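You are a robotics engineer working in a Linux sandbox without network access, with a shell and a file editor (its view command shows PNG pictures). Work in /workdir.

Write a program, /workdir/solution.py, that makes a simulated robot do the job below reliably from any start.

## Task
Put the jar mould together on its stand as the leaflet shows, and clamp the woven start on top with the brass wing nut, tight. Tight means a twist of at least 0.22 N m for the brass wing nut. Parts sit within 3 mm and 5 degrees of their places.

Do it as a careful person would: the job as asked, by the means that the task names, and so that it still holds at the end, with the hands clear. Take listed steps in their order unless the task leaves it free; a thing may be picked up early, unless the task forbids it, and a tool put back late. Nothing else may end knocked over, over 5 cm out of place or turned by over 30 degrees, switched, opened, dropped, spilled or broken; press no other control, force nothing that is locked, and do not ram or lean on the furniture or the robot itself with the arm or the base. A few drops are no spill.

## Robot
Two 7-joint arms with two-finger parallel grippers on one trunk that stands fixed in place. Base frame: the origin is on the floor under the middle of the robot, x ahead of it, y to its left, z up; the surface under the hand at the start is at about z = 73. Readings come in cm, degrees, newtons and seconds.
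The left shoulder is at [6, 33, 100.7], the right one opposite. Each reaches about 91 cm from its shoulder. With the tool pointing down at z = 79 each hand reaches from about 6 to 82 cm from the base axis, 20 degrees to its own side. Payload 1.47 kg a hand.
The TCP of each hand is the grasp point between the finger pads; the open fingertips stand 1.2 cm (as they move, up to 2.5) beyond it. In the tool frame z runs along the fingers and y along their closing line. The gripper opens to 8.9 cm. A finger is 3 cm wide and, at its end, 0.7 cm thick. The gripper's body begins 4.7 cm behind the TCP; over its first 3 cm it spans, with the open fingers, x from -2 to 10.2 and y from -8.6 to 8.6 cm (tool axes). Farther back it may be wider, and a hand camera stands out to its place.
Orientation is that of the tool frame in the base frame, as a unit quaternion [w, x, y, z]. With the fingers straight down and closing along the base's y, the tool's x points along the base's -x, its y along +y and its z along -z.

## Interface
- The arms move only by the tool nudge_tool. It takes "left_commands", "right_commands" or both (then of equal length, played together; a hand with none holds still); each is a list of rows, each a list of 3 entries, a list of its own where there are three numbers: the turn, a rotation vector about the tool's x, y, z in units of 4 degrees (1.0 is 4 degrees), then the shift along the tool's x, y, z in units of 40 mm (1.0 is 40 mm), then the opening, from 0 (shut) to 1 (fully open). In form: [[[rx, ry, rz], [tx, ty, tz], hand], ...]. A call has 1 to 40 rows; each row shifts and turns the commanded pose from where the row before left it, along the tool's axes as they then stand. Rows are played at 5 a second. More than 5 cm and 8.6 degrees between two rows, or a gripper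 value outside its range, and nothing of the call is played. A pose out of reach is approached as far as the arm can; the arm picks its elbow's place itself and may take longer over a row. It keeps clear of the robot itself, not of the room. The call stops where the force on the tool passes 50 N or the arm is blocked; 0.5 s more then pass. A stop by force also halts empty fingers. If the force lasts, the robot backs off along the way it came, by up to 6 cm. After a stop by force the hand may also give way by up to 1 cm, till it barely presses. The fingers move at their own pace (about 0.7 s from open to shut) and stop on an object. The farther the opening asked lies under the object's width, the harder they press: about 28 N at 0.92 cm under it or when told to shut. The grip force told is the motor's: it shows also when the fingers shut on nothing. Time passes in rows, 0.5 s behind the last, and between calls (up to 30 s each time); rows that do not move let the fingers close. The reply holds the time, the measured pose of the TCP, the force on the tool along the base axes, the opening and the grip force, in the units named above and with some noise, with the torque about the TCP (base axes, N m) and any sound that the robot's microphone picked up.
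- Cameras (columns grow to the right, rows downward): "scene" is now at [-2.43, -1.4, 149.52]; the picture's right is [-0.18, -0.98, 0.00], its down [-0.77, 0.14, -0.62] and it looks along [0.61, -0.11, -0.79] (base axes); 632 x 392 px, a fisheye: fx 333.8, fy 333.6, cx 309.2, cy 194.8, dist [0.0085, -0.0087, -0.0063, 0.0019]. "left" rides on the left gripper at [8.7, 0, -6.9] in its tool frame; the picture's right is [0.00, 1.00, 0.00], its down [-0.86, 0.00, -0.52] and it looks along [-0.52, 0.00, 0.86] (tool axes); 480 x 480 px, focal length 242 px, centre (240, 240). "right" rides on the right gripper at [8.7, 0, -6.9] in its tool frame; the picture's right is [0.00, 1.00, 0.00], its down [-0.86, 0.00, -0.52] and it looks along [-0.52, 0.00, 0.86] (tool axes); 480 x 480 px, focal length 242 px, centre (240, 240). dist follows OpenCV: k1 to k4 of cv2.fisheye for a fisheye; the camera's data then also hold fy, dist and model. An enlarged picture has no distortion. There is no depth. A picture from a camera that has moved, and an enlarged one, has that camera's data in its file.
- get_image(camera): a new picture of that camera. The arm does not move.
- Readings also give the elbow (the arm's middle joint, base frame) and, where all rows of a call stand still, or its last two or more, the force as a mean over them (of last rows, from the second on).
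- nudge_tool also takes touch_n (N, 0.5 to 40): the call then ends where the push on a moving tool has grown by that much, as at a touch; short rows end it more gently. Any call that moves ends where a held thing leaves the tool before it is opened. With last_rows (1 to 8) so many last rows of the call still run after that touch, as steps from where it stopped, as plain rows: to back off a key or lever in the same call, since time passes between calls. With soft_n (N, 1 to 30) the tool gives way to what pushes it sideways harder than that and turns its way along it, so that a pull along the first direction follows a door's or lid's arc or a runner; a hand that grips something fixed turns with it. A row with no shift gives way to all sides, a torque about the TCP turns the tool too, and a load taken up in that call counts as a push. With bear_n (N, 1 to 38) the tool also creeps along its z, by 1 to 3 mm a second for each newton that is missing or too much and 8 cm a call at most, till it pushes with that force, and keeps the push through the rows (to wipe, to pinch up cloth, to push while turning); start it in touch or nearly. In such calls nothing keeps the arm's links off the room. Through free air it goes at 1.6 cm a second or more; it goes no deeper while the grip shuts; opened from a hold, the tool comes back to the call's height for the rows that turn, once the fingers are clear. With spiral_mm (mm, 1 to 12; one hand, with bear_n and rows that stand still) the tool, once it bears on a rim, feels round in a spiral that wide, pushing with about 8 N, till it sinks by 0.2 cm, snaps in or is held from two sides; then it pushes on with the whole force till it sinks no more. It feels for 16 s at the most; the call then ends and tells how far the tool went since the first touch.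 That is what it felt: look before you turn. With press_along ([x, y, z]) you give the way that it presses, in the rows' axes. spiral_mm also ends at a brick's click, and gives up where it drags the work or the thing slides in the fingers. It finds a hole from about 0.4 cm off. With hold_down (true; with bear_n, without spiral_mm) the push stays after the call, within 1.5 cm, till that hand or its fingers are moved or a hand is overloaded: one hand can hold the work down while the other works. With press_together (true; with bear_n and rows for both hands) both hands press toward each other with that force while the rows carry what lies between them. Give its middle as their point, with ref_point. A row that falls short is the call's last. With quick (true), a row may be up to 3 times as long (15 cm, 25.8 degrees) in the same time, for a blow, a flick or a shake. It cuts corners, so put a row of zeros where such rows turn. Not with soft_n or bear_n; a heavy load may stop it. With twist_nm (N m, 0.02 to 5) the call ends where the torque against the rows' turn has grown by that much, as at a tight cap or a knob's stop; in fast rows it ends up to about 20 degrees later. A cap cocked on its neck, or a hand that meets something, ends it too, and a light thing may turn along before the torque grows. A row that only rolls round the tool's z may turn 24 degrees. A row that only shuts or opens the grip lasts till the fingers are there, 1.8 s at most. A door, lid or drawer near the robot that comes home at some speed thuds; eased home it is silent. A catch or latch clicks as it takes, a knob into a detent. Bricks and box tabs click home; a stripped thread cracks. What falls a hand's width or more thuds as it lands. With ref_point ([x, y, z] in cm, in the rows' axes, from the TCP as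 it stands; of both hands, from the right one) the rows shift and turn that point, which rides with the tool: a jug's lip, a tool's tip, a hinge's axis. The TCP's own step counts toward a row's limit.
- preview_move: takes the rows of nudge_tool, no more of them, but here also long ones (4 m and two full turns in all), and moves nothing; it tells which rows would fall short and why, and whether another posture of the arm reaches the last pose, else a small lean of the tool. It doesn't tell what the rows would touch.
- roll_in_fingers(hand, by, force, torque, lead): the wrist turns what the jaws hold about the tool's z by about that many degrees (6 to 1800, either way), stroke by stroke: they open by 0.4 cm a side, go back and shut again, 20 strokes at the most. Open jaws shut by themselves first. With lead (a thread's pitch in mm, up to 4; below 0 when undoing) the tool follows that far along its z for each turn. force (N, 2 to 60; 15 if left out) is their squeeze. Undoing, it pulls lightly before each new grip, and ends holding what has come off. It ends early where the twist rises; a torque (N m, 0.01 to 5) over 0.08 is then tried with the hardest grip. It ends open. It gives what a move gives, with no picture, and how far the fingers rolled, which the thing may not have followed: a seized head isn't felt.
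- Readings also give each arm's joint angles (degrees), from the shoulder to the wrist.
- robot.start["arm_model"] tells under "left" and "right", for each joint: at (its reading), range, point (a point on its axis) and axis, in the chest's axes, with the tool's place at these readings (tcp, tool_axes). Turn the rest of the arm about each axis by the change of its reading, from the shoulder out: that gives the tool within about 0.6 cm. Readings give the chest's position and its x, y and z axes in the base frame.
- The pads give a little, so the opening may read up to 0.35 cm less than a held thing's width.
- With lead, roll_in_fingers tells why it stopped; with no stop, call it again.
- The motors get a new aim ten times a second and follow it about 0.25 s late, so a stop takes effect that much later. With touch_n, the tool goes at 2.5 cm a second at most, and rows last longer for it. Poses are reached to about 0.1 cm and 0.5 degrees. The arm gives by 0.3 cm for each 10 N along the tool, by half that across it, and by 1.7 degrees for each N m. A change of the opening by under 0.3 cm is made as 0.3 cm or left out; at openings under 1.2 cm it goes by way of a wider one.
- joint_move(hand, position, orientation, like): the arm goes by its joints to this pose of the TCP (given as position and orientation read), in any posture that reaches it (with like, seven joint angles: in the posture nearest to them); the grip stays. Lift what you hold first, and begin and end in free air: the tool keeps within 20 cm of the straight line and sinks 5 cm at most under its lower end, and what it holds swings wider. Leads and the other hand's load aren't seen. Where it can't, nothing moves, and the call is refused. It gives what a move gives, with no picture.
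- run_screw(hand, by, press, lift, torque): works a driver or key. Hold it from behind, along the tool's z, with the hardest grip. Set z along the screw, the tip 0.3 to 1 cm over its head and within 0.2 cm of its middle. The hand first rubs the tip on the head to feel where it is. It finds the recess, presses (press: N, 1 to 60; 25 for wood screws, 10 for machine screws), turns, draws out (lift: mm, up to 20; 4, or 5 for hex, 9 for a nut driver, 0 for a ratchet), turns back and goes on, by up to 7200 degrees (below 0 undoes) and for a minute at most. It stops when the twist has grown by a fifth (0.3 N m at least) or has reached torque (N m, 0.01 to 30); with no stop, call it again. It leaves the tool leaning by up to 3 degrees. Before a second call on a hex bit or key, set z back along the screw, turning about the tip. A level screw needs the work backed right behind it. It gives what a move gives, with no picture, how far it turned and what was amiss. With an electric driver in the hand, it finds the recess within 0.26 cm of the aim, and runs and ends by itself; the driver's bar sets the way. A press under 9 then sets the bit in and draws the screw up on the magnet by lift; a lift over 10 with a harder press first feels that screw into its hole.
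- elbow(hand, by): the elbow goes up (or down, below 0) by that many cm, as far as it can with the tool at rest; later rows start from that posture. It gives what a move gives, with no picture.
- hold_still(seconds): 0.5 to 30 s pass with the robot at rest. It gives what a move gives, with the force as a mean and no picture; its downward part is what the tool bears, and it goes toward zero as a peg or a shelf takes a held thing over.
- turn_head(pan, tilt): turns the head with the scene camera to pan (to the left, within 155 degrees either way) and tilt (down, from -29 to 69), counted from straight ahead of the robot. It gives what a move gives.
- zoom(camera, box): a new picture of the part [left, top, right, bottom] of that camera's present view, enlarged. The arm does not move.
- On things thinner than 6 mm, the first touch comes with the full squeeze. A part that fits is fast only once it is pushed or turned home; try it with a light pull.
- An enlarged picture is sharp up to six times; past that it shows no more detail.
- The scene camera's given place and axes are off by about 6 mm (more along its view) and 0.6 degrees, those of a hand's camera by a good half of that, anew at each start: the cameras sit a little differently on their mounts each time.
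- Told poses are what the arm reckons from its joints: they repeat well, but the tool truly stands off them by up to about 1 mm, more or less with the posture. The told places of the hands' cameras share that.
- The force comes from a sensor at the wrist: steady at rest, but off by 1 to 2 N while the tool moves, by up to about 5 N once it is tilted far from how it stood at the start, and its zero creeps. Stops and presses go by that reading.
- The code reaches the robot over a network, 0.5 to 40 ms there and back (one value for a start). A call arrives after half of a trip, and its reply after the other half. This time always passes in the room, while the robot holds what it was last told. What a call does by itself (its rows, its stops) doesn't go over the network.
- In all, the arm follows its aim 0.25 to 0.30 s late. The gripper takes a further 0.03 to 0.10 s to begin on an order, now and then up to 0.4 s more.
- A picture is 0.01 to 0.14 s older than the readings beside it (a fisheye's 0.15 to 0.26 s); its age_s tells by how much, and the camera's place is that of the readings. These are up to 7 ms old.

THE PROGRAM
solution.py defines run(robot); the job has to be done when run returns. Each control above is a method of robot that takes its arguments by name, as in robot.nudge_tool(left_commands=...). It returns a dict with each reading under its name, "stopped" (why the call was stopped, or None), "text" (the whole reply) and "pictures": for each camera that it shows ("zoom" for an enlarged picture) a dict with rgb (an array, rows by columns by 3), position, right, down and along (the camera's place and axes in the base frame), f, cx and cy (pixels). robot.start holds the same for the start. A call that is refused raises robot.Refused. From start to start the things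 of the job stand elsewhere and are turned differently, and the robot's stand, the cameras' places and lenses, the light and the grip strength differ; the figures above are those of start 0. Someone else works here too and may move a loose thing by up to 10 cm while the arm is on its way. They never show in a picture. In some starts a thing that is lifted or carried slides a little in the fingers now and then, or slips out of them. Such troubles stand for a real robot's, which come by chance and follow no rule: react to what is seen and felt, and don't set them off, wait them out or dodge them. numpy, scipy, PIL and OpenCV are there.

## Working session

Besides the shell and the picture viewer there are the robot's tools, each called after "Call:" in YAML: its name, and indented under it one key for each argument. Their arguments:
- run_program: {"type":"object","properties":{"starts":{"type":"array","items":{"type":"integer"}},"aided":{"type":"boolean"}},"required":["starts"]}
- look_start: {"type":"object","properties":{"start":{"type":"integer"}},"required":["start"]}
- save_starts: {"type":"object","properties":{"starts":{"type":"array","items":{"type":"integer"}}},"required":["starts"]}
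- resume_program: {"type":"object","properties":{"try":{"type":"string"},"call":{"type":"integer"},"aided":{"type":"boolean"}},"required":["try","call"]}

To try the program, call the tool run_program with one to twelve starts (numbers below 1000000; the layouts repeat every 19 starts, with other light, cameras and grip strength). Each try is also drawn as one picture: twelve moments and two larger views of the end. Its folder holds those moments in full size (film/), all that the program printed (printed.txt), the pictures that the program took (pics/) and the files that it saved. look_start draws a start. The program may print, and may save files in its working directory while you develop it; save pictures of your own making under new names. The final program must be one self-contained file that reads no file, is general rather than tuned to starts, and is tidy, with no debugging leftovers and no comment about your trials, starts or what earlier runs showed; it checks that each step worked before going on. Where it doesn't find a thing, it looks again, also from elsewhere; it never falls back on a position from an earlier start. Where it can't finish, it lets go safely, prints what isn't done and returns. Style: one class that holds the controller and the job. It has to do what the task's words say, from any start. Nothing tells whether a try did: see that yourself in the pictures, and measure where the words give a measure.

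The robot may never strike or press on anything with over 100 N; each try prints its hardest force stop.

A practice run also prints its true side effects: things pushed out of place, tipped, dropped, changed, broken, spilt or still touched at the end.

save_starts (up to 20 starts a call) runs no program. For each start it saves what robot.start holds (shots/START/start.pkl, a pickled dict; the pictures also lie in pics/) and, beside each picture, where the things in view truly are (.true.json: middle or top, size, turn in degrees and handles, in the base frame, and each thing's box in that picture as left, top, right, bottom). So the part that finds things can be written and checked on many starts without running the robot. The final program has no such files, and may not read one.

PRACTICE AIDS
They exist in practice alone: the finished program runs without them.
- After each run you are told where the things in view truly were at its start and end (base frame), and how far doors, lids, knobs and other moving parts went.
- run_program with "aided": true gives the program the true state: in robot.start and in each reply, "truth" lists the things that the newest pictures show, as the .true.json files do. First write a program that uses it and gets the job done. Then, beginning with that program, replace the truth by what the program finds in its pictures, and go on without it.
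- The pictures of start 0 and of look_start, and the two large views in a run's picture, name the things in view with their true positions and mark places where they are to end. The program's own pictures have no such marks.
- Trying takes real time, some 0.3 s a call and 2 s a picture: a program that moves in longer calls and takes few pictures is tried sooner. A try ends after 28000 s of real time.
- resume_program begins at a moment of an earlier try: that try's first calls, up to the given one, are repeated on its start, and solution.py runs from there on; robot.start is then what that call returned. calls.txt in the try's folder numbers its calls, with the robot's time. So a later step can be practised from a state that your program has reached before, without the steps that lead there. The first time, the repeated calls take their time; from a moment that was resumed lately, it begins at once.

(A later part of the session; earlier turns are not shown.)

```bash
cd /workdir && ls -la . src && cat build.sh && cat src/a_models.py
```

```text
.:
total 324
drwxr-xr-x  9 agent agent  4096 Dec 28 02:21 .
drwxr-xr-x 22 root  root   4096 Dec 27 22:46 ..
-rw-r--r--  1 agent agent   855 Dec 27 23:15 Q1.pkl
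-rw-r--r--  1 agent agent   845 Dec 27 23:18 Q2.pkl
-rw-r--r--  1 agent agent  1166 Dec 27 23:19 Q3.pkl
-rw-r--r--  1 agent agent  1260 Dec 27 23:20 Q4.pkl
drwxr-xr-x  2 agent agent  4096 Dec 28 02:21 __pycache__
-rw-r--r--  1 agent agent  4944 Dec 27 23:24 base.py
-rwxr-xr-x  1 agent agent   181 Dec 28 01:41 build.sh
-rw-r--r--  1 agent agent   176 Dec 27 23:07 cal0.npy
-rw-r--r--  1 agent agent  1438 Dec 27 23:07 cal0.py
-rw-r--r--  1 agent agent  1247 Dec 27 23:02 e1.py
-rw-r--r--  1 agent agent  1848 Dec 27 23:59 e10.py
-rw-r--r--  1 agent agent  1006 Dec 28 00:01 e11.py
-rw-r--r--  1 agent agent  2211 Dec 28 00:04 e12.py
-rw-r--r--  1 agent agent  2291 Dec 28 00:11 e13.py
-rw-r--r--  1 agent agent   437 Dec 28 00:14 e14.py
-rw-r--r--  1 agent agent  1501 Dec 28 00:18 e15.py
-rw-r--r--  1 agent agent  1021 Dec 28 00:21 e16.py
-rw-r--r--  1 agent agent   855 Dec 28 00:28 e17.py
-rw-r--r--  1 agent agent  1408 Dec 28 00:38 e18.py
-rw-r--r--  1 agent agent  1163 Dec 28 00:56 e19.py
-rw-r--r--  1 agent agent   691 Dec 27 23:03 e2.py
-rw-r--r--  1 agent agent   896 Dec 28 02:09 e20.py
-rw-r--r--  1 agent agent  1461 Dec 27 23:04 e3.py
-rw-r--r--  1 agent agent  1950 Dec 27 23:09 e4.py
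-rw-r--r--  1 agent agent  2149 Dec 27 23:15 e5.py
-rw-r--r--  1 agent agent   862 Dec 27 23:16 e6.py
-rw-r--r--  1 agent agent  1169 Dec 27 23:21 e7.py
-rw-r--r--  1 agent agent  1664 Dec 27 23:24 e8.py
-rw-r--r--  1 agent agent   221 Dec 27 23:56 e9.py
-rw-r--r--  1 agent agent  4226 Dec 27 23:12 geo.py
-rw-r--r--  1 agent agent  1957 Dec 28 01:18 lib.py
-rwxr-xr-x  1 agent agent    41 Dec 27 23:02 mk.sh
-rw-r--r--  1 agent agent   790 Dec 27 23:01 mont.py
-rw-r--r--  1 agent agent  1263 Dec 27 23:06 off.py
drwxr-xr-x  2 agent agent  4096 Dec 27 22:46 pics
-rw-r--r--  1 agent agent  1295 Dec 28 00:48 rect.py
drwxr-xr-x 50 agent agent  4096 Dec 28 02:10 runs
-rw-r--r--  1 agent agent  1875 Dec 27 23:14 sf1.py
-rw-r--r--  1 agent agent  1070 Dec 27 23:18 sf2.py
-rw-r--r--  1 agent agent  2188 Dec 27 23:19 sf3.py
-rw-r--r--  1 agent agent   947 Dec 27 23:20 sf4.py
-rw-r--r--  1 agent agent  2085 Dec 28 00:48 sf5.py
-rw-r--r--  1 agent agent  1242 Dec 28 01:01 sf6.py
-rw-r--r--  1 agent agent  4216 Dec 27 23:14 shapefit.py
drwxr-xr-x 21 agent agent  4096 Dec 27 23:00 shots
-rw-r--r--  1 agent agent 82807 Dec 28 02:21 solution.py
drwxr-xr-x  2 agent agent  4096 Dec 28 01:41 src
drwxr-xr-x  3 agent agent  4096 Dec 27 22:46 start0
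-rw-r--r--  1 agent agent   918 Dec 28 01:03 t1.py
-rw-r--r--  1 agent agent   788 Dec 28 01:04 t2.py
-rw-r--r--  1 agent agent  1131 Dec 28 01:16 t3.py
-rw-r--r--  1 agent agent   500 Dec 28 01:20 t4.py
-rw-r--r--  1 agent agent  1142 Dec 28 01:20 t5.py
-rw-r--r--  1 agent agent  1662 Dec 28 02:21 t6.py
-rw-r--r--  1 agent agent   725 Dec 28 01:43 t7.py
drwxr-xr-x  2 agent agent  4096 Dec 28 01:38 v

src:
total 100
drwxr-xr-x 2 agent agent  4096 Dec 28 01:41 .
drwxr-xr-x 9 agent agent  4096 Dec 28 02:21 ..
-rw-r--r-- 1 agent agent 11857 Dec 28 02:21 a_models.py
-rw-r--r-- 1 agent agent 17016 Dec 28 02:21 b_vision.py
-rw-r--r-- 1 agent agent 14927 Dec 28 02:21 c_arm.py
-rw-r--r-- 1 agent agent 33852 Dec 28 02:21 d_job.py
-rw-r--r-- 1 agent agent  5155 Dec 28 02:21 z_debug.py
#!/bin/bash
cd /workdir
if [ "$1" = final ]; then cat src/[a-y]_*.py > solution.py; else cat src/[a-z]_*.py > solution.py; fi
python3 -m py_compile solution.py && wc -l solution.py
"""Puts the jar mould together on its stand and clamps the woven start with the wing nut.

Every thing has a small 3-D model. It is found by matching the model's edges in pictures,
carried along a route that is checked against a height map, set down by touch and looked at
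afterwards. Units are cm, degrees and newtons. A pose is a 4 x 4 matrix in the base frame.
"""
from collections import Counter
from contextlib import suppress
from types import SimpleNamespace as Record

import cv2
import numpy as np
from numpy.lib.stride_tricks import sliding_window_view
from numpy.linalg import inv, norm
from scipy.spatial import ConvexHull
from scipy.spatial.transform import Rotation

X, Y, Z = np.eye(3)
HANDS = ('left', 'right')
FULL_GAP = 8.9


# ---------------------------------------------------------------- poses

def pose(at=(0, 0, 0), turn=(0, 0, 0)):
    """The pose with this place and this rotation vector."""
    T = np.eye(4)
    T[:3, :3] = Rotation.from_rotvec(np.radians(turn)).as_matrix()
    T[:3, 3] = at
    return T


def frame(x, y, z, at):
    """The pose, or the stack of poses, with these axes and this place."""
    top = np.stack(np.broadcast_arrays(x, y, z, at), -1)
    return np.concatenate([top, np.broadcast_to(np.eye(4)[3], top.shape[:-2] + (1, 4))], -2)


def apply(T, points):
    points = np.asarray(points, float)
    if points.ndim == 1:
        return T[..., :3, :3] @ points + T[..., :3, 3]
    return points @ np.swapaxes(T[..., :3, :3], -1, -2) + T[..., None, :3, 3]


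def moved(T, shift):
    """The pose shifted along the base axes."""
    T = T.copy()
    T[..., :3, 3] += shift
    return T


def turned(T, turn, about):
    """The pose turned about a point, by a rotation vector in base axes."""
    return pose(about, turn) @ moved(T, -np.asarray(about))


def turn_between(A, B):
    return np.degrees(Rotation.from_matrix(B[:3, :3] @ A[:3, :3].T).as_rotvec())


def unit(v):
    return v / (norm(v, axis=-1, keepdims=True) + 1e-12)


def dot(a, b):
    return (a * b).sum(-1)


def angle_between(a, b):
    return np.degrees(np.arccos(np.clip(dot(unit(a), unit(b)), -1, 1)))


def heading(angle):
    return np.array([np.cos(np.radians(angle)), np.sin(np.radians(angle)), 0])


def with_up(up):
    """The smallest turn that makes this direction of a thing point upward."""
    return pose(turn=unit(np.cross(up, Z)) * angle_between(np.asarray(up, float), Z))


# ---------------------------------------------------------------- shapes

def solid(corners):
    """A convex solid: its planes, its triangles and the creases between them."""
    corners = np.asarray(corners, float)
    hull = ConvexHull(corners)
    normals = hull.equations[:, :3]
    ends, one, other = map(np.array, zip(*[
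        (np.delete(hull.simplices[i], k), normals[i], normals[j])
        for i, around in enumerate(hull.neighbors) for k, j in enumerate(around)
        if i < j and normals[i] @ normals[j] < 1 - 1e-7]))
    distinct = np.unique(hull.equations.round(4), axis=0, return_index=True)[1]
    return Record(corners=corners, planes=hull.equations[distinct], ends=corners[ends],
                  triangles=corners[hull.simplices], one=one, other=other)


def box(xs, ys, zs):
    return solid([(x, y, z) for x in xs for y in ys for z in zs])


def ring(radius, z, angles=np.arange(0, 360, 10)):
    return np.array([radius * heading(a) + z * Z for a in angles])


def lathe(*profile):
    return solid(np.vstack([ring(radius, z) for radius, z in profile]))


def loop(points):
    return np.stack([points, np.roll(points, -1, 0)], 1)


def inside(body, points):
    return (points @ body.planes[:, :3].T + body.planes[:, 3] < 0).all(1)


def hides(body, points, eye, shrink):
    """Which points the solid, made a little smaller, hides from the eye."""
    height = points @ body.planes[:, :3].T + body.planes[:, 3] + shrink
    slope = (eye - points) @ body.planes[:, :3].T + 1e-9
    crossing = -height / slope
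    enters = np.where(slope < 0, crossing, 0).max(1).clip(0)
    return enters < np.where(slope > 0, crossing, 1).min(1).clip(None, 1)


def surface(bodies, spacing):
    """Points spread evenly over the solids."""
    triangles = np.vstack([body.triangles for body in bodies])
    areas = norm(np.cross(*np.swapaxes(triangles[:, 1:] - triangles[:, :1], 0, 1)), axis=1) / 2
    chance = np.random.default_rng(0)
    chosen = chance.choice(len(areas), int(8 * areas.sum() / spacing ** 2), p=areas / areas.sum())
    points = (triangles[chosen] * chance.dirichlet((1, 1, 1), len(chosen))[..., None]).sum(1)
    points = np.vstack([body.corners for body in bodies] + [points])
    return points[np.unique(np.round(points / spacing), axis=0, return_index=True)[1]]


def model(name, colour, solids, lines=(), blocks=(), **facts):
    """A kind of thing. Solids and lines have edges to be seen; blocks only take up room."""
    ends, one, other = [np.zeros((0, 2, 3))], [np.zeros((0, 3))], [np.zeros((0, 3))]
    for body in solids:
        open_crease = np.ones(len(body.ends), bool)
        for neighbour in solids:
            if neighbour is not body:
                for side in (body.one - body.other, body.other - body.one):
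                    open_crease &= ~inside(neighbour, body.ends.mean(1) + 0.03 * unit(side))
        ends.append(body.ends[open_crease])
        one.append(body.one[open_crease])
        other.append(body.other[open_crease])
    bodies = [*solids, *blocks]
    corners = np.vstack([body.corners for body in bodies])
    centre = (corners.min(0) + corners.max(0)) / 2
    radius = norm(corners - centre, axis=1).max()
    return Record(name=name, colour=colour, bodies=bodies, centre=centre, radius=radius,
                  ends=np.vstack(ends), one=np.vstack(one), other=np.vstack(other),
                  lines=np.vstack([ends[0], *lines]), corners=corners,
                  cloud=surface(bodies, radius / 7), skin=surface(solids or blocks, radius / 7),
                  **{'rests': [Z], 'symmetry': 1, 'pinches': (), 'lying': (), **facts})


def pinch(closing, width, patch, play=0.5, squeeze=0.92, cost=0.0):
    """A way to hold a part: the jaws close along an axis on a patch, given by two corners."""
    steps = np.linspace(0, 1, 7)
    shares = np.array(np.meshgrid(steps, steps, steps)).reshape(3, -1).T
    patch = np.unique(patch[0] + shares * np.subtract(patch[1], patch[0]), axis=0)
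    return Record(closing=closing, width=width, patch=patch, squeeze=squeeze, cost=cost,
                  gap=min(width + 2 * play, FULL_GAP))


def stave(name, colour, half, **facts):
    """A sector of the jar. Its origin is where the tenon meets the foot; x points outward."""
    sin, cos = heading(half)[[1, 0]]

    def wedge(profile):
        corners = []
        for radius, z in profile:
            span = half - np.degrees(0.05 / radius)
            corners += [*ring(radius, z, np.linspace(-span, span, 11))]
            corners += [(2.45, side * (2.45 * sin - 0.05) / cos, z) for side in (-1, 1)]
        return solid(np.array(corners) - 3.8 * X)

    def across(radius, low, high, cost):
        x = radius * cos - 3.8
        return pinch(Y, 2 * (radius * sin - 0.05 * cos), ((x, 0, low), (x, 0, high)), cost=cost)

    belly = zip((5.15, 5.68, 6.035, 6.22, 6.21, 6.0, 5.615, 5.1, 4.5), np.arange(9) * 1.25)
    return model(
        name, colour,
        [wedge(belly), wedge([(3.8, 10), (3.8, 11.75)]), box((-.48, .48), (-.48, .48), (-1.3, 0))],
        rests=[Z, X, -X, heading(160), heading(200), heading(90 - half), heading(half - 90)],
        lying=[X],
        pinches=[pinch(X, 1.36, ((-.68, -.6, 10.1), (-.68, .6, 11.7)), play=0.4),
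                 across(3.8, 10.1, 11.7, cost=0.8),
                 pinch(X, 3.77, ((.54, -.4, 3.6), (.54, .4, 5.2)), cost=1.0),
                 across(6.22, 3.6, 5.2, cost=0.8)], **facts)


def nut_wing(side):
    outline = ((.8, .3), (1.68, .55), (2.45, 1.62), (2.17, 2.31), (1.33, 2.1), (.8, 1.13))
    return solid([(side * x, y, z) for x, z in outline for y in (-.19, .19)])


# Colours are ranges of log(red / green) and log(green / blue), counted from those of the table.
WOOD = (0.3, 0.5), (0.08, 0.35)
REDWOOD = (0.5, 1.0), (0, 0.28)
BRASS = (0.15, 0.8), (0.47, 3)
PAPER = (0.15, 0.35), (-0.25, -0.05)
SOCKET_RADIUS = 3.8
STAND_HEIGHT = 3.45
HOLE_SPACING = 9.5

STAND = model(
    'stand', REDWOOD,
    [lathe((5.94, -3), (5.94, 0)), lathe((.375, 0), (.375, 13), (.27, 13.3))],
    lines=[loop(apply(pose(turn=a * Z), ring(.74, .01, (45, 135, 225, 315)) + SOCKET_RADIUS * X))
           for a in range(30, 360, 60)],
    blocks=[lathe((7.7, -STAND_HEIGHT), (7.7, -3))], symmetry=6, foot=STAND_HEIGHT)
RACK = model('rack', WOOD, [box((-3.2, 3.2), (-13.5, 13.5), (-1.7, 0)),
                            box((-3.5, 3.5), (-14.7, 14.7), (-2, -1.7))], symmetry=2, foot=2.0)
BOARD = model('board', WOOD, [box((-2.5, 2.5), (-7.5, 7.5), (0, .75))], symmetry=2, foot=0.0)
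PEG = model('peg', WOOD, [lathe((1, -1.45), (1, -.05)), lathe((.4, -.05), (.4, 1))])
LEAFLET = model('leaflet', PAPER, [solid([
    (x, y, z) for x, z in ((-9.6, 0), (9.6, 0), (4.9, 26.5), (5.1, 26.5)) for y in (-21.9, 21.9)])],
    foot=0.0)

# For a part, foot is the height of its origin over the table where it is laid out, and way lists
# the offsets (outward, upward) from its place by which it comes in. The fingers need room for it
# down to the height slack. Below the height caught it is guided, and slides home when let go.
WIDE = stave('wide stave', WOOD, 39, foot=2.0, way=[(0, 2.9)], slack=0.4, caught=0.9)
NARROW = stave('narrow stave', REDWOOD, 21, foot=2.0, way=[(4.6, 2.9), (0.1, 2.0)],
               slack=0.9, caught=1.1)
CORE = model(
    'core', WOOD,
    [lathe((1.9, 0), (2.35, 1.5), (2.35, 9.65)), lathe((1.2, 9.65), (1.2, 11.85))],
    lines=[loop(ring(.46, 11.86))], rests=[Z, X], lying=[X], symmetry=24,
    pinches=[pinch(Y, 2.35, ((0, 0, 9.9), (0, 0, 11.8)), play=0.6),
             pinch(Y, 4.7, ((0, 0, 5), (0, 0, 7.5)), play=0.7, cost=1.0)],
    foot=0.0, way=[(0, 14.9)], slack=2.6, caught=6.0)
HOOP = model(
    'hoop', BRASS, [],
    lines=[loop(ring(radius, z)) for radius in (3.86, 4.15) for z in (0, 1.6)],
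    blocks=[solid(np.vstack([ring(radius, z, (a, a + 10, a + 20))
                             for radius in (3.9, 4.15) for z in (0, 1.6)]))
            for a in range(0, 360, 20)],
    rests=[Z, X], symmetry=24,
    pinches=[pinch(Y, 8.27, ((0, 0, .2), (0, 0, 1.5)), squeeze=0.6),
             pinch(Y, 0.55, ((-.3, 3.87, .2), (.3, 3.87, 1.5)), play=0.6, cost=2.0)],
    foot=0.0, way=[(0, 5.0)], slack=0.7, caught=1.1)
DISC = model(
    'woven start', None, [], lines=[loop(ring(radius, .3)) for radius in (2.74, .48)],
    blocks=[lathe((2.6, 0), (2.78, .3))], symmetry=24,
    pinches=[pinch(Y, 5.6, ((0, 0, .15), (0, 0, .38)), squeeze=0.3)],
    foot=2.2, way=[(0, 6.6)], slack=0.7, caught=0.9)
NUT = model(
    'wing nut', BRASS, [lathe((.94, 0), (.94, 1.14)), nut_wing(1), nut_wing(-1)],
    lines=[loop(ring(.42, z)) for z in (-.01, 1.15)],
    rests=[Z, Y, heading(72), heading(108), unit(Y - 0.5 * Z), unit(0.3 * Y - Z)],
    lying=[Y], symmetry=2,
    pinches=[pinch(Y, 0.4, ((-1.3, 0, 1.4), (1.3, 0, 2.0)), play=0.7),
             pinch(X, 4.9, ((0, -.15, 1.5), (0, .15, 1.7)), squeeze=0.4, cost=0.5)],
    foot=0.75, way=[(0, 3.0)], slack=0.0, caught=0.17)


def centre_of(thing):
    return apply(thing.pose, thing.kind.centre)


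def resting_poses(kind, ups, step):
    """Every distinct way for a kind to rest at the origin with one of these directions up."""
    poses = []
    for up in ups:
        T = with_up(up)
        T[2, 3] = -apply(T, kind.corners[kind.corners[:, 2] >= 0])[:, 2].min()
        span = 360 / kind.symmetry if abs(up[2]) > 0.999 else 360
        poses += [pose(turn=a * Z) @ T for a in np.arange(0, span - step / 2 if span > 20 else 1, step)]
    return poses
```

```bash
cd /workdir && cat src/b_vision.py
```

```text
# ---------------------------------------------------------------- pictures

# Brightness and two differences of colour; the colours count more, so that shadows count less.
CHANNELS = np.array([[.33, .33, .33], [1, -1, 0], [0, .7, -.7]], np.float32)


def make_view(picture, camera, mount, error, fingers):
    """A picture made ready for matching. error is the camera's correction in its mount's axes."""
    rgb = picture['rgb'].astype(np.float32)
    logs = np.log(cv2.GaussianBlur(rgb, (0, 0), 1.5) + 6)
    tint = logs[..., :2] - logs[..., 1:]
    green = (tint[..., 0] < -0.08) & (tint[..., 1] > -0.05)
    table = np.median(tint[green], axis=0) if green.mean() > 0.01 else np.array([-0.25, 0.12])
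    return Record(image=cv2.GaussianBlur(np.sqrt(rgb) @ CHANNELS.T, (0, 0), 0.8), tint=tint - table,
                  told=camera_pose(picture), f=picture['f'], size=np.array(rgb.shape[1::-1]),
                  middle=np.array([picture['cx'], picture['cy']]), camera=camera, mount=mount,
                  error=error, nudge=np.zeros(6), fingers=fingers, likeness={})


def camera_pose(picture):
    return frame(*(np.array(picture[key], float) for key in ('right', 'down', 'along', 'position')))


def eye_of(view):
    error = view.error + view.nudge
    return view.mount @ pose(error[:3], error[3:]) @ inv(view.mount) @ view.told


def project(view, points):
    local = apply(inv(eye_of(view)), points)
    return view.middle + view.f * local[..., :2] / np.maximum(local[..., 2:], 0.5)


def ray_point(view, pixel, z):
    """Where the ray through a pixel is at the height z."""
    eye = eye_of(view)
    ray = eye[:3, :3] @ np.append((pixel - view.middle) / view.f, 1)
    return eye[:3, 3] + ray * (z - eye[2, 3]) / min(ray[2], -0.05)


def pixels_per_cm(view, point):
    return view.f / max(apply(inv(eye_of(view)), point)[2], 1)


def in_picture(view, pixels):
    return ((pixels > 3) & (pixels < view.size - 4)).all(-1)


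def most_central(views, point):
    return min(views, key=lambda view: norm(project(view, point) / view.size - 0.5))


def sample(image, pixels):
    return cv2.remap(image, pixels.astype(np.float32), None, cv2.INTER_LINEAR,
                     borderMode=cv2.BORDER_REPLICATE)


def likeness(kind, view, point):
    """How like a kind each pixel looks, from 0 to 1: by its colour or, if it has none, its stripes."""
    if kind.name not in view.likeness:
        if kind.colour is None:
            window = np.ones((int(0.8 * pixels_per_cm(view, point)) | 1,) * 2)
            light, dark = (cv2.morphologyEx(view.image[..., 0], operation, window)
                           for operation in (cv2.MORPH_CLOSE, cv2.MORPH_OPEN))
            amount = (4 * (1 - dark / (light + 1)) - 1).clip(0, 1)
        else:
            off = (view.tint - view.tint.clip(*np.transpose(kind.colour))) / 0.05
            amount = np.exp(-0.5 * dot(off, off))
        view.likeness[kind.name] = amount.astype(np.float32)
    return view.likeness[kind.name]


def shows_table(view, points):
    """At which points a view shows the bare table."""
    pixels = project(view, points)
    return in_picture(view, pixels) & (abs(sample(view.tint, pixels)).max(-1) < 0.12)


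def in_sight(thing, points, eye, others):
    """Which of these points of a thing none of the others hides from the eye."""
    seen = np.ones(len(points), bool)
    line = centre_of(thing) - eye
    for other in others:
        aside = centre_of(other) - eye
        aside -= line * np.clip(aside @ line / (line @ line), 0, 1)
        if other is not thing and norm(aside) < other.kind.radius + thing.kind.radius:
            local = apply(inv(other.pose), np.vstack([eye, points]))
            for body in other.kind.bodies:
                seen &= ~hides(body, local[1:], local[0], other.kind.radius / 60)
    return seen


def facing(kind, points, eye):
    """Which of these points the thing itself does not hide, all in its own frame."""
    return ~np.any([hides(body, points, eye, 0.02) for body in kind.bodies], axis=0)


def outline(thing, view, others, count):
    """About so many points on the edges that a thing shows in a view."""
    kind, eye = thing.kind, eye_of(view)[:3, 3]
    local = apply(inv(thing.pose), eye)
    sight = local - kind.ends[:, 0]
    one, other = dot(kind.one, sight) > 0, dot(kind.other, sight) > 0
    rims, creases = kind.ends[one != other], kind.ends[one & other & (dot(kind.one, kind.other) < .8)]
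    ends = np.vstack([creases, rims, kind.lines])
    along = ends[:, 1] - ends[:, 0]
    total = np.cumsum(norm(along, axis=1))
    marks = (np.arange(count) + 0.5) * total[-1] / count
    which = np.searchsorted(total, marks)
    points = ends[which, 1] - unit(along[which]) * (total[which] - marks)[:, None]
    shown = facing(kind, points, local)
    points, which = apply(thing.pose, points[shown]), which[shown]
    planes = unit(np.cross(along[which] @ thing.pose[:3, :3].T, points - eye))
    pixels, beside = project(view, np.array([points, points + 0.01 * planes]))
    ahead = unit(project(view, points + 0.01 * along[which] @ thing.pose[:3, :3].T) - pixels)
    normals = ahead[:, ::-1] * (1, -1)
    seen = in_picture(view, pixels) & in_sight(thing, points, eye, others + view.fingers)
    return Record(points=points[seen], pixels=pixels[seen], normals=normals[seen],
                  planes=(planes * 0.01 / (dot(beside - pixels, normals)[:, None] + 1e-9))[seen],
                  weights=np.where(which[seen] < len(creases), 0.4, 1.0), share=seen.mean())


def skin_pixels(thing, view, others):
    """Pixels on the surface that a thing shows in a view."""
    kind, eye = thing.kind, eye_of(view)[:3, 3]
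    points = kind.skin[::len(kind.skin) // 120 + 1]
    points = apply(thing.pose, points[facing(kind, points, apply(inv(thing.pose), eye))])
    pixels = project(view, points)
    return pixels[in_picture(view, pixels) & in_sight(thing, points, eye, others + view.fingers)]


def edge_offsets(view, edges, reach):
    """How many pixels across each edge point the picture has an edge, and where it has one."""
    steps = np.arange(-reach - 1.5, reach + 1.6, 0.5)
    across = edges.pixels[:, None] + steps[:, None] * edges.normals[:, None]
    tangents = edges.normals[:, None, ::-1] * (1, -1)
    profiles = sum(sample(view.image, across + side * tangents) for side in (-1.5, 0, 1.5)) / 3
    slopes = norm(profiles[:, 2:] - profiles[:, :-2], axis=2)
    before, here, after, steps = slopes[:, :-2], slopes[:, 1:-1], slopes[:, 2:], steps[2:-2]
    peaks = (here >= before) & (here > after) & (here > 0.14)
    best = (peaks * np.minimum(here, 0.8) * np.exp(-(steps / reach) ** 2)).argmax(1)
    chosen = np.arange(len(best)), best
    bend = (before - 2 * here + after)[chosen] - 1e-9
    return steps[best] + 0.25 * (before - after)[chosen] / bend, peaks[chosen]


def quality(thing, view, others):
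    """How well a view bears out a thing's pose and colour, from 0 to 1."""
    edges, skin = outline(thing, view, others, 240), skin_pixels(thing, view, others)
    if len(edges.pixels) < 12 or len(skin) < 4:
        return 0.0
    near = max(1.2, thing.kind.radius * pixels_per_cm(view, centre_of(thing)) / 70)
    offsets, found = edge_offsets(view, edges, 2 * near)
    support = np.average(found & (abs(offsets) < near), weights=edges.weights)
    colour = sample(likeness(thing.kind, view, centre_of(thing)), skin[None]).mean()
    return support * min(1, colour / 0.4) * min(1, edges.share / 0.4)


def belief(thing, shift, turn, axes=np.eye(4)):
    """That a thing is where it is thought to be, give or take so much along and about these axes."""
    spread = np.concatenate([np.broadcast_to(shift, 3), np.broadcast_to(turn, 3)])
    both = np.kron(np.eye(2), axes[:3, :3])
    return Record(thing=thing, pose=thing.pose, firmness=both @ np.diag(spread ** -2.0) @ both.T)


def fit(beliefs, views, others, shares=(0.1, 0.05, 0.025, 0.012), wobble=0.001, cameras=()):
    """Moves things onto the edges in the views, looking less far for an edge in each round.

    Each view's own camera may shift and turn by about wobble, and the named cameras' errors are
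    worked out as well.
    """
    corrections = [view.nudge for view in views]
    corrections += [next(v.error for v in views if v.camera == camera) for camera in cameras]
    spreads = [wobble] * len(views) + [0.6] * len(cameras)
    count = len(beliefs) + len(corrections)
    slots = [slice(6 * i, 6 * i + 6) for i in range(count)]
    for share in shares:
        rows, offsets, widths = [np.zeros((0, 6 * count))], [[]], [[]]
        for view in views:
            for slot, thing in zip(slots, (b.thing for b in beliefs)):
                size = thing.kind.radius * pixels_per_cm(view, centre_of(thing))
                edges = outline(thing, view, others, int(np.clip(3 * size, 60, 400)))
                if len(edges.pixels) < 6:
                    continue
                reach = np.clip(share * size, 1.5 + 25 * share, 2 + 160 * share)
                offset, found = edge_offsets(view, edges, reach)
                points, planes = edges.points[found], edges.planes[found]
                planes = planes / dot(planes, planes)[:, None]
                row = np.zeros((len(points), 6 * count))
                row[:, slot] = np.c_[planes, np.radians(np.cross(points - centre_of(thing), planes))]
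                axes, lever = view.mount[:3, :3], points - view.mount[:3, 3]
                for other, correction in zip(slots[len(beliefs):], corrections):
                    if correction is view.nudge or correction is view.error:
                        row[:, other] = -np.c_[planes @ axes, np.radians(np.cross(lever, planes)) @ axes]
                rows.append(row)
                offsets.append(offset[found])
                widths.append(np.full(len(points), reach / 3))
        rows, offsets, widths = map(np.concatenate, (rows, offsets, widths))
        firmness, drift = np.zeros((6 * count, 6 * count)), np.zeros(6 * count)
        for slot, b in zip(slots, beliefs):
            firmness[slot, slot] = b.firmness
            drift[slot] = np.r_[centre_of(b.thing) - apply(b.pose, b.thing.kind.centre),
                                turn_between(b.pose, b.thing.pose)]
        for slot, correction, spread in zip(slots[len(beliefs):], corrections, spreads):
            firmness[slot, slot], drift[slot] = np.eye(6) / spread ** 2, correction
        step = np.zeros(6 * count)
        for _ in range(5):
            weights = 0.25 / (widths ** 2 + (offsets - rows @ step) ** 2)
            step = np.linalg.solve(rows.T @ (rows * weights[:, None]) + firmness,
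                                   rows.T @ (weights * offsets) - firmness @ drift)
        for slot, thing in zip(slots, (b.thing for b in beliefs)):
            thing.pose = moved(turned(thing.pose, step[slot][3:], centre_of(thing)), step[slot][:3])
        for slot, correction in zip(slots[len(beliefs):], corrections):
            correction += step[slot]


def edge_maps(view, middle, half, scale):
    """Around a pixel, at a reduced scale: how clear an edge runs in each of eight directions."""
    steps = np.arange(-half, half + 1) / scale
    pixels = middle + np.stack(np.meshgrid(steps, steps), -1)
    image = sample(cv2.GaussianBlur(view.image, (0, 0), 0.45 / scale), pixels)
    down, right = np.gradient(image, axis=(0, 1))
    total = dot(down, down) + dot(right, right) + 0.18 ** 2
    maps = []
    for cos, sin, _ in map(heading, np.arange(8) * 22.5):
        slope = cos * right + sin * down
        clear = (dot(slope, slope) / total).astype(np.float32) ** 3
        maps.append(cv2.GaussianBlur(cv2.dilate(clear, np.ones((2, 2))), (0, 0), 1.0))
    return np.array(maps) - 0.7 * np.mean(maps, axis=0), pixels


def map_windows(maps, pixels, layers, reach):
    """For points given from the maps' middle, the maps' values at every shift within reach."""
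    windows = sliding_window_view(maps, (2 * reach + 1,) * 2, axis=(1, 2))
    u, v = np.clip(np.round(pixels + maps.shape[1] // 2 - reach), 0, windows.shape[1] - 1).astype(int).T
    return windows[layers, v, u]


def directions(normals):
    return np.round(np.degrees(np.arctan2(normals[:, 1], normals[:, 0])) / 22.5).astype(int) % 8


def match(kind, poses, view, others, within):
    """Slides each pose sideways, within so many cm, to where it suits a view best; best first."""
    centre = np.mean([apply(T, kind.centre) for T in poses], axis=0)
    middle, per_cm = project(view, centre), pixels_per_cm(view, centre)
    scale = min(1.0, 36 / (kind.radius * per_cm))
    reach = int(within * per_cm * scale) + 1
    maps, pixels = edge_maps(view, middle, reach + int(1.5 * kind.radius * per_cm * scale), scale)
    colour = sample(likeness(kind, view, centre), pixels)[None]
    matches = []
    for T in poses:
        thing = Record(kind=kind, pose=T)
        edges, skin = outline(thing, view, others, 110), skin_pixels(thing, view, others)
        if len(edges.pixels) < 10 or len(skin) < 4:
            continue
        scores = map_windows(maps, (edges.pixels - middle) * scale, directions(edges.normals), reach)
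        scores = np.tensordot(edges.weights, scores, 1) / (edges.weights.sum() + 8)
        scores += 0.3 * map_windows(colour, (skin - middle) * scale, 0, reach).mean(0)
        shift = (np.array(np.unravel_index(scores.argmax(), scores.shape))[::-1] - reach) / scale
        old = centre_of(thing)
        new = ray_point(view, project(view, old) + shift, old[2])
        matches.append((scores.max(), moved(T, new - old)))
    return sorted(matches, key=lambda m: -m[0])


def line_up(view, things):
    """Turns a view's camera until the things' edges fall on the picture's, all at once."""
    edges = [outline(thing, view, things, 120) for thing in things]
    pixels, normals = (np.vstack([getattr(e, key) for e in edges]) for key in ('pixels', 'normals'))
    scale, reach = min(1, 240 / view.f), 24
    maps, _ = edge_maps(view, view.size / 2, reach + int(view.size.max() * scale / 2), scale)
    scores = map_windows(maps, (pixels - view.size / 2) * scale, directions(normals), reach).sum(0)
    down, right = (np.array(np.unravel_index(scores.argmax(), scores.shape)) - reach) / scale
    view.nudge[3:] += np.degrees([down / view.f, -right / view.f, 0])


def coloured_spots(kind, view, others, count):
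    """The pixels around which a view shows most of a kind's colour that no other thing explains."""
    middle = ray_point(view, view.size / 2, 75)
    amount = likeness(kind, view, middle).copy()
    for other in others + view.fingers:
        for body in other.kind.bodies:
            pixels = project(view, apply(other.pose, body.corners)).clip(-3000, 3000)
            cv2.fillConvexPoly(amount, cv2.convexHull(pixels.round().astype(np.int32)), 0)
    size = kind.radius * pixels_per_cm(view, middle)
    amount = cv2.GaussianBlur(cv2.resize(amount, None, fx=.25, fy=.25, interpolation=cv2.INTER_AREA),
                              (0, 0), size / 7)
    spots = []
    for _ in range(count):
        _, most, _, where = cv2.minMaxLoc(amount)
        if most < 0.03:
            break
        spots.append(4 * np.array(where) + 1.5)
        cv2.circle(amount, where, int(size / 4) + 1, 0, -1)
    return spots


def overlap(thing, other):
    """Whether two things would be in the same place."""
    points = apply(inv(other.pose) @ thing.pose, (thing.kind.cloud + thing.kind.centre) / 2)
    return (np.any([inside(body, points) for body in other.kind.bodies], axis=0).mean() > 0.5
            and thing.kind is not RACK)


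def sightings(kind, view, others, places, poses, within, tries=4):
    """Fits of a kind near these places (on what it would rest), each with its quality; best first."""
    matches = []
    for place in places:
        around = [moved(T, place - apply(T, kind.centre) * (1, 1, 0)) for T in poses]
        matches += match(kind, around, view, others, within)[:tries]
    found = []
    for _, T in sorted(matches, key=lambda m: -m[0])[:3 * tries]:
        thing = Record(kind=kind, pose=T)
        fit([belief(thing, (2, 2, 0.6), (4, 4, 10))], [view], others)
        if not any(overlap(thing, other) for other in others):
            found.append((quality(thing, view, others), thing.pose))
    return sorted(found, key=lambda f: -f[0])



def landing(view, pixel, maps, height):
    """Where the ray through a pixel first comes within a height of whatever stands there."""
    ray = np.linspace(ray_point(view, pixel, maps.min() + 22), ray_point(view, pixel, maps.min()), 200)
    return ray[np.argmax(room(maps, 0, ray) < height)]


def crossing(views, points):
    """The point nearest to the lines from each view's eye through its point."""
    eyes = np.array([eye_of(view)[:3, 3] for view in views])
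    across = np.array([np.eye(3) - np.outer(ray, ray) for ray in unit(points - eyes)])
    return np.linalg.solve(across.sum(0) + 1e-3 * np.eye(3),
                           np.einsum('nij,nj', across, points) + 1e-3 * np.mean(points, 0))
```

```bash
cd /workdir && cat src/c_arm.py
```

```text
# ---------------------------------------------------------------- the arms and the room they need

SIDE = {'left': 1, 'right': -1}
SHOULDER = {hand: np.array([6, 33 * side, 100.7]) for hand, side in SIDE.items()}
WRIST_BACK, WRIST_OFFSET, ARM_LENGTH = 24.7, 7.6, 64.9
MOST_TILT, MOST_ROLL = 63, 158
STAND_OFF = 1.5           # how far from a part the fingertips come to rest
HAND_CAMERA = frame(Y, (-0.857, 0, -0.515), (-0.515, 0, 0.857), (8.7, 0, -6.9))    # in the tool frame

CELL = 0.2
MAP_CORNER, MAP_SHAPE = np.array([0, -100]), (600, 1000)
LEEWAYS = ((0, 0.03), (0.6, 0.6), (1.2, 1.4), (2.4, 3.0))    # sideways and upward, by level

HAND_BODY = surface([box((-2.2, 3.2), (-5.2, 5.2), (-16, -4.7)), box((-5.5, -2), (-1.5, 1.5), (-12.5, -8)),
                     box((8, 11), (-1.4, 1.4), (-10, -6.4)), box((3, 8), (-.5, .5), (-12, -9)),
                     lathe((4, -22), (4, -16))], 1.8)


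def tip_reach(gap):
    """How far the fingertips stand beyond the TCP; they swing forward as they shut."""
    return np.sqrt(5.5 ** 2 - (np.asarray(gap) / 2 - 0.9) ** 2) - 3.0


def finger_points(gap, width):
    """Points, in the tool frame, on the room that the fingers sweep in shutting from gap to width."""
    tip, inner, outer = tip_reach(width), width / 2 + 0.1, gap / 2
    section = [(inner, tip), ((inner + outer) / 2 + 0.35, tip), (outer + 0.7, tip),
               (inner, tip - 1.2), (outer + 1.3, tip - 1.2), (outer + 1.3, tip - 2.8),
               (outer + 1.3, tip - 4.4)]
    knuckle, elbow = 5.5 + 0.35 * gap, -3.6 - 0.37 * gap
    linkage = [(knuckle, elbow), ((knuckle + outer + 1.3) / 2, (elbow + tip - 4.4) / 2)]
    return np.array([(x, side * y, z) for side in (-1, 1)
                     for xs, corners in ((np.linspace(-1.55, 1.55, 6), section), ((-1, 1), linkage))
                     for x in xs for y, z in corners])


def finger_things(tool, gap):
    """The fingers as things that hide others from the hand's camera."""
    things = []
    for side in (-1, 1):
        inner, outer = side * gap / 2, side * (gap / 2 + 1.4)
        bodies = [box((-1.7, 1.7), (inner, outer), (-5, tip_reach(gap) + 0.1)),
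                  box((-1.3, 1.3), (inner, side * 9), (-7, -2.5)),
                  box((-2, 3.3), (0, side * 9), (-9, -4.6))]
        things.append(Record(pose=tool, kind=Record(bodies=bodies, centre=np.zeros(3), radius=5.0)))
    return things


def arm_state(hand, at, axis):
    """For tool places and directions: how many cm of reach are left, and the forearm's direction."""
    out = at - WRIST_BACK * axis - SHOULDER[hand]
    along = dot(out, axis)
    across = norm(out - along[..., None] * axis, axis=-1)
    spare = ARM_LENGTH - np.hypot(across - WRIST_OFFSET, along)
    elbow = np.sqrt(spare.clip(0, 30))[..., None] * np.array([0, 2.8 * SIDE[hand], 3.0])
    return spare, unit(out - elbow)


def coordinates(hand, T):
    """Place, lean and roll of a tool. The roll is 0 in the middle of the last joint's range."""
    axis = T[..., :3, 2]
    _, forearm = arm_state(hand, T[..., :3, 3], axis)
    roll = -np.degrees(np.arctan2(dot(forearm, T[..., :3, 1]), dot(forearm, T[..., :3, 0])))
    return np.concatenate([T[..., :3, 3], axis[..., :2], roll[..., None]], -1)


def tool_at(hand, c):
    """The tool poses with these coordinates."""
    lean = c[..., 3:5]
    axis = np.concatenate([lean, -np.sqrt(1 - dot(lean, lean).clip(0, 0.99))[..., None]], -1)
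    _, forearm = arm_state(hand, c[..., :3], axis)
    sideways, roll = unit(np.cross(axis, forearm)), np.radians(c[..., 5:])
    x = np.cos(roll) * np.cross(sideways, axis) + np.sin(roll) * sideways
    return frame(x, np.cross(axis, x), axis, c[..., :3])


def distance(a, b):
    """About how far the hand's outer parts move between two sets of coordinates."""
    change = a - b
    return norm(change[..., :3], axis=-1) + 15 * norm(change[..., 3:5], axis=-1) + 0.15 * abs(change[..., 5])


def between(a, b, step):
    return np.linspace(a, b, int(distance(a, b) / step) + 2)[1:]


def strain(hand, T, least_spare=0.8):
    """What tool poses cost the arm; infinite where it cannot take them."""
    at, axis = T[..., :3, 3], T[..., :3, 2]
    spare, forearm = arm_state(hand, at, axis)
    tilt, bend = angle_between(axis, -Z), angle_between(axis, forearm)
    roll = abs(coordinates(hand, T)[..., 5])
    cost = ((tilt / 32) ** 2 + 0.3 * (3 - spare).clip(0) + (roll - 120).clip(0) / 30
            + (45 - bend).clip(0) / 10 + (bend - 125).clip(0) / 10)
    able = ((spare > least_spare) & (spare < 47) & (tilt < MOST_TILT) & (roll < MOST_ROLL)
            & (bend > 22) & (at[..., 0] - WRIST_BACK * axis[..., 0] > 14))
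    return np.where(able, cost, np.inf)


def height_maps(things, table):
    """The height of whatever stands at each place, widened and raised by each level's leeway."""
    heights = np.full(MAP_SHAPE, table, np.float32)
    for thing in things:
        for body in thing.kind.bodies:
            corners = (apply(thing.pose, body.corners)[:, :2] - MAP_CORNER) / CELL
            low = corners.min(0).clip(0, MAP_SHAPE).astype(int)
            high = (corners.max(0) + 2).clip(0, MAP_SHAPE).astype(int)
            window = slice(low[0], high[0]), slice(low[1], high[1])
            cells = np.moveaxis(np.mgrid[window], 0, -1) * CELL + MAP_CORNER
            planes = body.planes @ inv(thing.pose)
            rise = np.where(abs(planes[:, 2]) < 1e-6, 1e-6, planes[:, 2])
            level = -(cells @ planes[:, :2].T + planes[:, 3]) / rise
            top, bottom = level[..., rise > 0].min(-1), level[..., rise < 0].max(-1)
            heights[window] = np.maximum(heights[window], np.where(top >= bottom, top, table))
    sizes = [2 * round(sideways / CELL) + 1 for sideways, _ in LEEWAYS]
    return np.array([cv2.dilate(heights, cv2.getStructuringElement(cv2.MORPH_ELLIPSE, (size, size)))
                     + upward for size, (_, upward) in zip(sizes, LEEWAYS)])


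def room(maps, level, points):
    """How high points are over a level's map."""
    cells = ((points[..., :2] - MAP_CORNER) / CELL + 0.5).clip(0, np.subtract(MAP_SHAPE, 1)).astype(int)
    return points[..., 2] - maps[level, cells[..., 0], cells[..., 1]]


def least_room(maps, level, poses, points):
    """For each of a stack of poses, the least room under a set of points that rides with it."""
    to_cells = np.diag([1 / CELL, 1 / CELL, 1, 1])[:3] @ pose((*(CELL / 2 - MAP_CORNER), 0))
    rows = np.swapaxes(to_cells @ poses, 0, 1).astype(np.float32)
    i, j, z = rows @ np.c_[points, np.ones(len(points))].T.astype(np.float32)
    cells = i.clip(0, MAP_SHAPE[0] - 1).astype(np.int32) + np.int32(MAP_SHAPE[0] * level)[..., None]
    cells = cells * MAP_SHAPE[1] + j.clip(0, MAP_SHAPE[1] - 1).astype(np.int32)
    return (z - maps.take(cells)).min(1)


def is_free(maps, level, hand, tools, points):
    """For a stack of tool poses: whether these points of fingers and load, the hand and the arm have room."""
    level = np.broadcast_to(level, len(tools))
    free = least_room(maps, level, tools, points) > 0
    left = np.flatnonzero(free)
    for chunk in np.array_split(left, len(left) // 300 + 1):
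        T = tools[chunk]
        _, forearm = arm_state(hand, T[:, :3, 3], T[:, :3, 2])
        link = unit(forearm - dot(forearm, T[:, :3, 2])[:, None] * T[:, :3, 2])
        wrist = apply(T, -WRIST_BACK * Z)
        arm = np.stack([wrist - offset * link - back * forearm for offset, back in (
            (0, 0), (4, 0), (8, 0), (8, 4), (8, 8), (8, 12), (8, 16))], 1)
        free[chunk] = ((least_room(maps, level[chunk].clip(1), T, HAND_BODY) > 0)
                       & (room(maps, 3, arm).min(1) > 4))
    return free


def waypoints(ends):
    """Coordinates that a route may pass: round each end, and scattered between the ends."""
    chance, count = np.random.default_rng(0), 700
    around = np.vstack([ring(5, z, range(0, 360, 45)) for z in (1, 5)]
                       + [z * Z for z in (2, 5, 9, 14, 20)])
    progress = chance.uniform(-0.15, 1.15, (count, 1)) + np.outer(chance.normal(0, 0.3, count),
                                                                  (0, 0, 0, 1, 1, 1))
    scatter = chance.normal(0, (9, 9, 7, 0.1, 0.1, 8), (count, 6)) * chance.uniform(0.1, 1.3, (count, 1))
    scatter[:, 2] = abs(scatter[:, 2])
    return np.vstack([end + np.c_[around, 0 * around] for end in ends]
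                     + [ends[0] + progress.clip(0, 1) * (ends[1] - ends[0]) + scatter])


def find_route(maps, hand, start, goal, gap, load, wish):
    """Closely spaced tool poses from start to goal, or None.

    Away from its ends the route keeps the leeway of the level wished for. A load is carried low.
    """
    ends, points = coordinates(hand, np.array([start, goal])), np.vstack([finger_points(gap, gap), load])
    levels = [is_free(maps, np.arange(4), hand, np.array([T] * 4), points).sum() - 1 for T in (start, goal)]

    def passable(c):
        tools, near = tool_at(hand, c), distance(c[:, None], ends)
        level = (levels + near / 4.5).min(1).clip(0, wish).astype(int)
        able = np.isfinite(strain(hand, tools, 0.4)) | (near[:, 0] < 5)
        return able & (is_free(maps, level, hand, tools, points) | (near.min(1) < 0.8))

    nodes = waypoints(ends)
    nodes = np.vstack([ends[0], nodes[passable(nodes)][:250], ends[1]])
    lengths = distance(nodes[:, None], nodes) + 3
    if len(load):
        height = least_room(maps, np.zeros(len(nodes)), tool_at(hand, nodes), load)
        lengths *= 1 + (height[:, None] + height).clip(0) / 40
    ahead, cost, came_from = 1.4 * lengths[-1], np.full(len(nodes), np.inf), {}
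    cost[0], lengths[:, 0] = 0, np.inf
    for _ in range(2500):
        offers = cost[:, None] + lengths + ahead
        i, j = np.unravel_index(offers.argmin(), offers.shape)
        if np.isinf(offers[i, j]):
            break
        if all(passable(between(nodes[i], nodes[j], step)).all() for step in (3.0, 0.8)):
            cost[j], came_from[j] = cost[i] + lengths[i, j], i
            lengths[:, j] = np.inf
        elif j < len(nodes) - 1:
            ahead[j] += 3
        lengths[i, j] = np.inf
        if np.isfinite(cost[-1]):
            legs = []
            while j:
                legs.insert(0, between(nodes[came_from[j]], nodes[j], 2.6))
                j = came_from[j]
            return tool_at(hand, np.vstack([part for leg in legs for part in (leg, leg[-1])]))
    return None


def rows_through(start, poses, opening, step, turn):
    """Rows for nudge_tool that lead from a pose through others in straight lines."""
    rows = []
    for goal in poses:
        shift, rotation = goal[:3, 3] - start[:3, 3], turn_between(start, goal)
        count = int(max(norm(shift) / step, norm(rotation) / turn)) + 1
        for k in range(count):
            axes = pose(turn=rotation * k / count)[:3, :3] @ start[:3, :3]
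            rows.append([(rotation @ axes / count / 4).tolist(), (shift @ axes / count / 4).tolist(),
                         float(opening)])
        start = goal
    return rows


# ---------------------------------------------------------------- grips

def list_grips(kind):
    """All the sound ways to hold a kind of part, as tool poses in the part's frame, with their costs."""
    cloud, found = surface(kind.bodies, 0.2), []
    asides, depths = (a.ravel() for a in np.meshgrid(np.arange(-2, 3) * 0.55, np.arange(0.1, 1.7, 0.13)))
    for family, way in enumerate(kind.pinches):
        middle, tip = way.patch.mean(0), tip_reach(way.width)
        for lean in (0, 10, -10, 20, -20, 30, -30, 45, -45, 58, -58, 75, -75, 90, -90):
            approach = apply(pose(turn=lean * way.closing), -Z)
            base = frame(np.cross(way.closing, approach), way.closing, approach, middle)
            points, patch = apply(inv(base), cloud), apply(inv(base), way.patch)
            beside = points[(abs(points[:, 1]) > way.width / 2 + 0.12) & (abs(points[:, 1]) < way.gap / 2 + 1.4)]
            for aside, depth in zip(asides, depths):
                covered = ((abs(patch[:, 0] - aside) < 1.35) & (patch[:, 2] < depth - 0.06)).mean()
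                blocked = ((abs(beside[:, 0] - aside) < 1.62) & (beside[:, 2] < depth + 0.1)).any()
                if covered < 0.3 or blocked or points[:, 2].min() < depth - tip - 4.2:
                    continue
                tool = base @ pose((aside, 0, depth - tip))
                cost = way.cost + 4 * (1 - covered) ** 2 + 0.15 * abs(aside) + 0.1 * abs(depth - 0.8)
                within = points[(abs(points[:, 0] - aside) < 2) & (abs(points[:, 1]) < way.gap / 2 + 1)]
                for flip in (0, 180) if kind.symmetry == 1 or middle[1] else (0,):
                    found.append((tool @ pose(turn=flip * Z), cost, way.width, way.gap,
                                  depth - within[:, 2].min(), way.squeeze, 1000 * family + 5 * lean + flip // 180,
                                  lean == 0 and abs(aside) < 0.1 and family == 0))
    keys = 'tool', 'cost', 'width', 'gap', 'depth', 'squeeze', 'group', 'plain'
    return Record(**dict(zip(keys, map(np.array, zip(*found)))))


def twins(kind, T):
    """The poses in which a part looks the same as in this one."""
    return np.array([T @ pose(turn=a * Z) for a in np.arange(kind.symmetry) * 360 / kind.symmetry])


def grip_costs(maps, hand, grips, poses, manner):
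    """What it costs to have each grip on a part in each of these poses; by grip and pose.

    The hand must be able to come and go along its axis, and to take the part along its way.
    """
    costs = strain(hand, poses @ grips.tool[:, None])
    for width, gap in np.unique(np.c_[grips.width, grips.gap], axis=0):
        fingers = finger_points(gap, width)
        rows, columns = np.nonzero(np.isfinite(costs) & (grips.width[:, None] == width))
        tools = poses[columns] @ grips.tool[rows]
        back = -tools[:, :3, 2] * (grips.depth[rows, None] + STAND_OFF)
        shifts = [manner.slack * Z + share * back for share in (0, 0.5, 1)]
        shifts += [offset_from(poses[columns], offset) for offset in manner.way]
        cost = costs[rows, columns]
        for shift in shifts:
            left = np.flatnonzero(np.isfinite(cost))
            T = moved(tools[left], shift[left])
            cost[left] = np.where(is_free(maps, 0, hand, T, fingers),
                                  np.maximum(cost[left], strain(hand, T)), np.inf)
        for level in (0, 1):
            cost += 0.4 * (least_room(maps, level, tools, fingers) < 0)
        costs[rows, columns] = cost
    return costs


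def offset_from(T, offset):
    """A step of a part's way in base axes: so far along the part's x, and so high."""
    return offset[0] * T[..., :3, 0] + offset[1] * Z


def best_of_groups(grips, costs):
    """Which grip of each sort is the cheapest."""
    order = np.argsort(costs)
    order = order[np.isfinite(costs[order])]
    return order[np.unique(grips.group[order], return_index=True)[1]]
```

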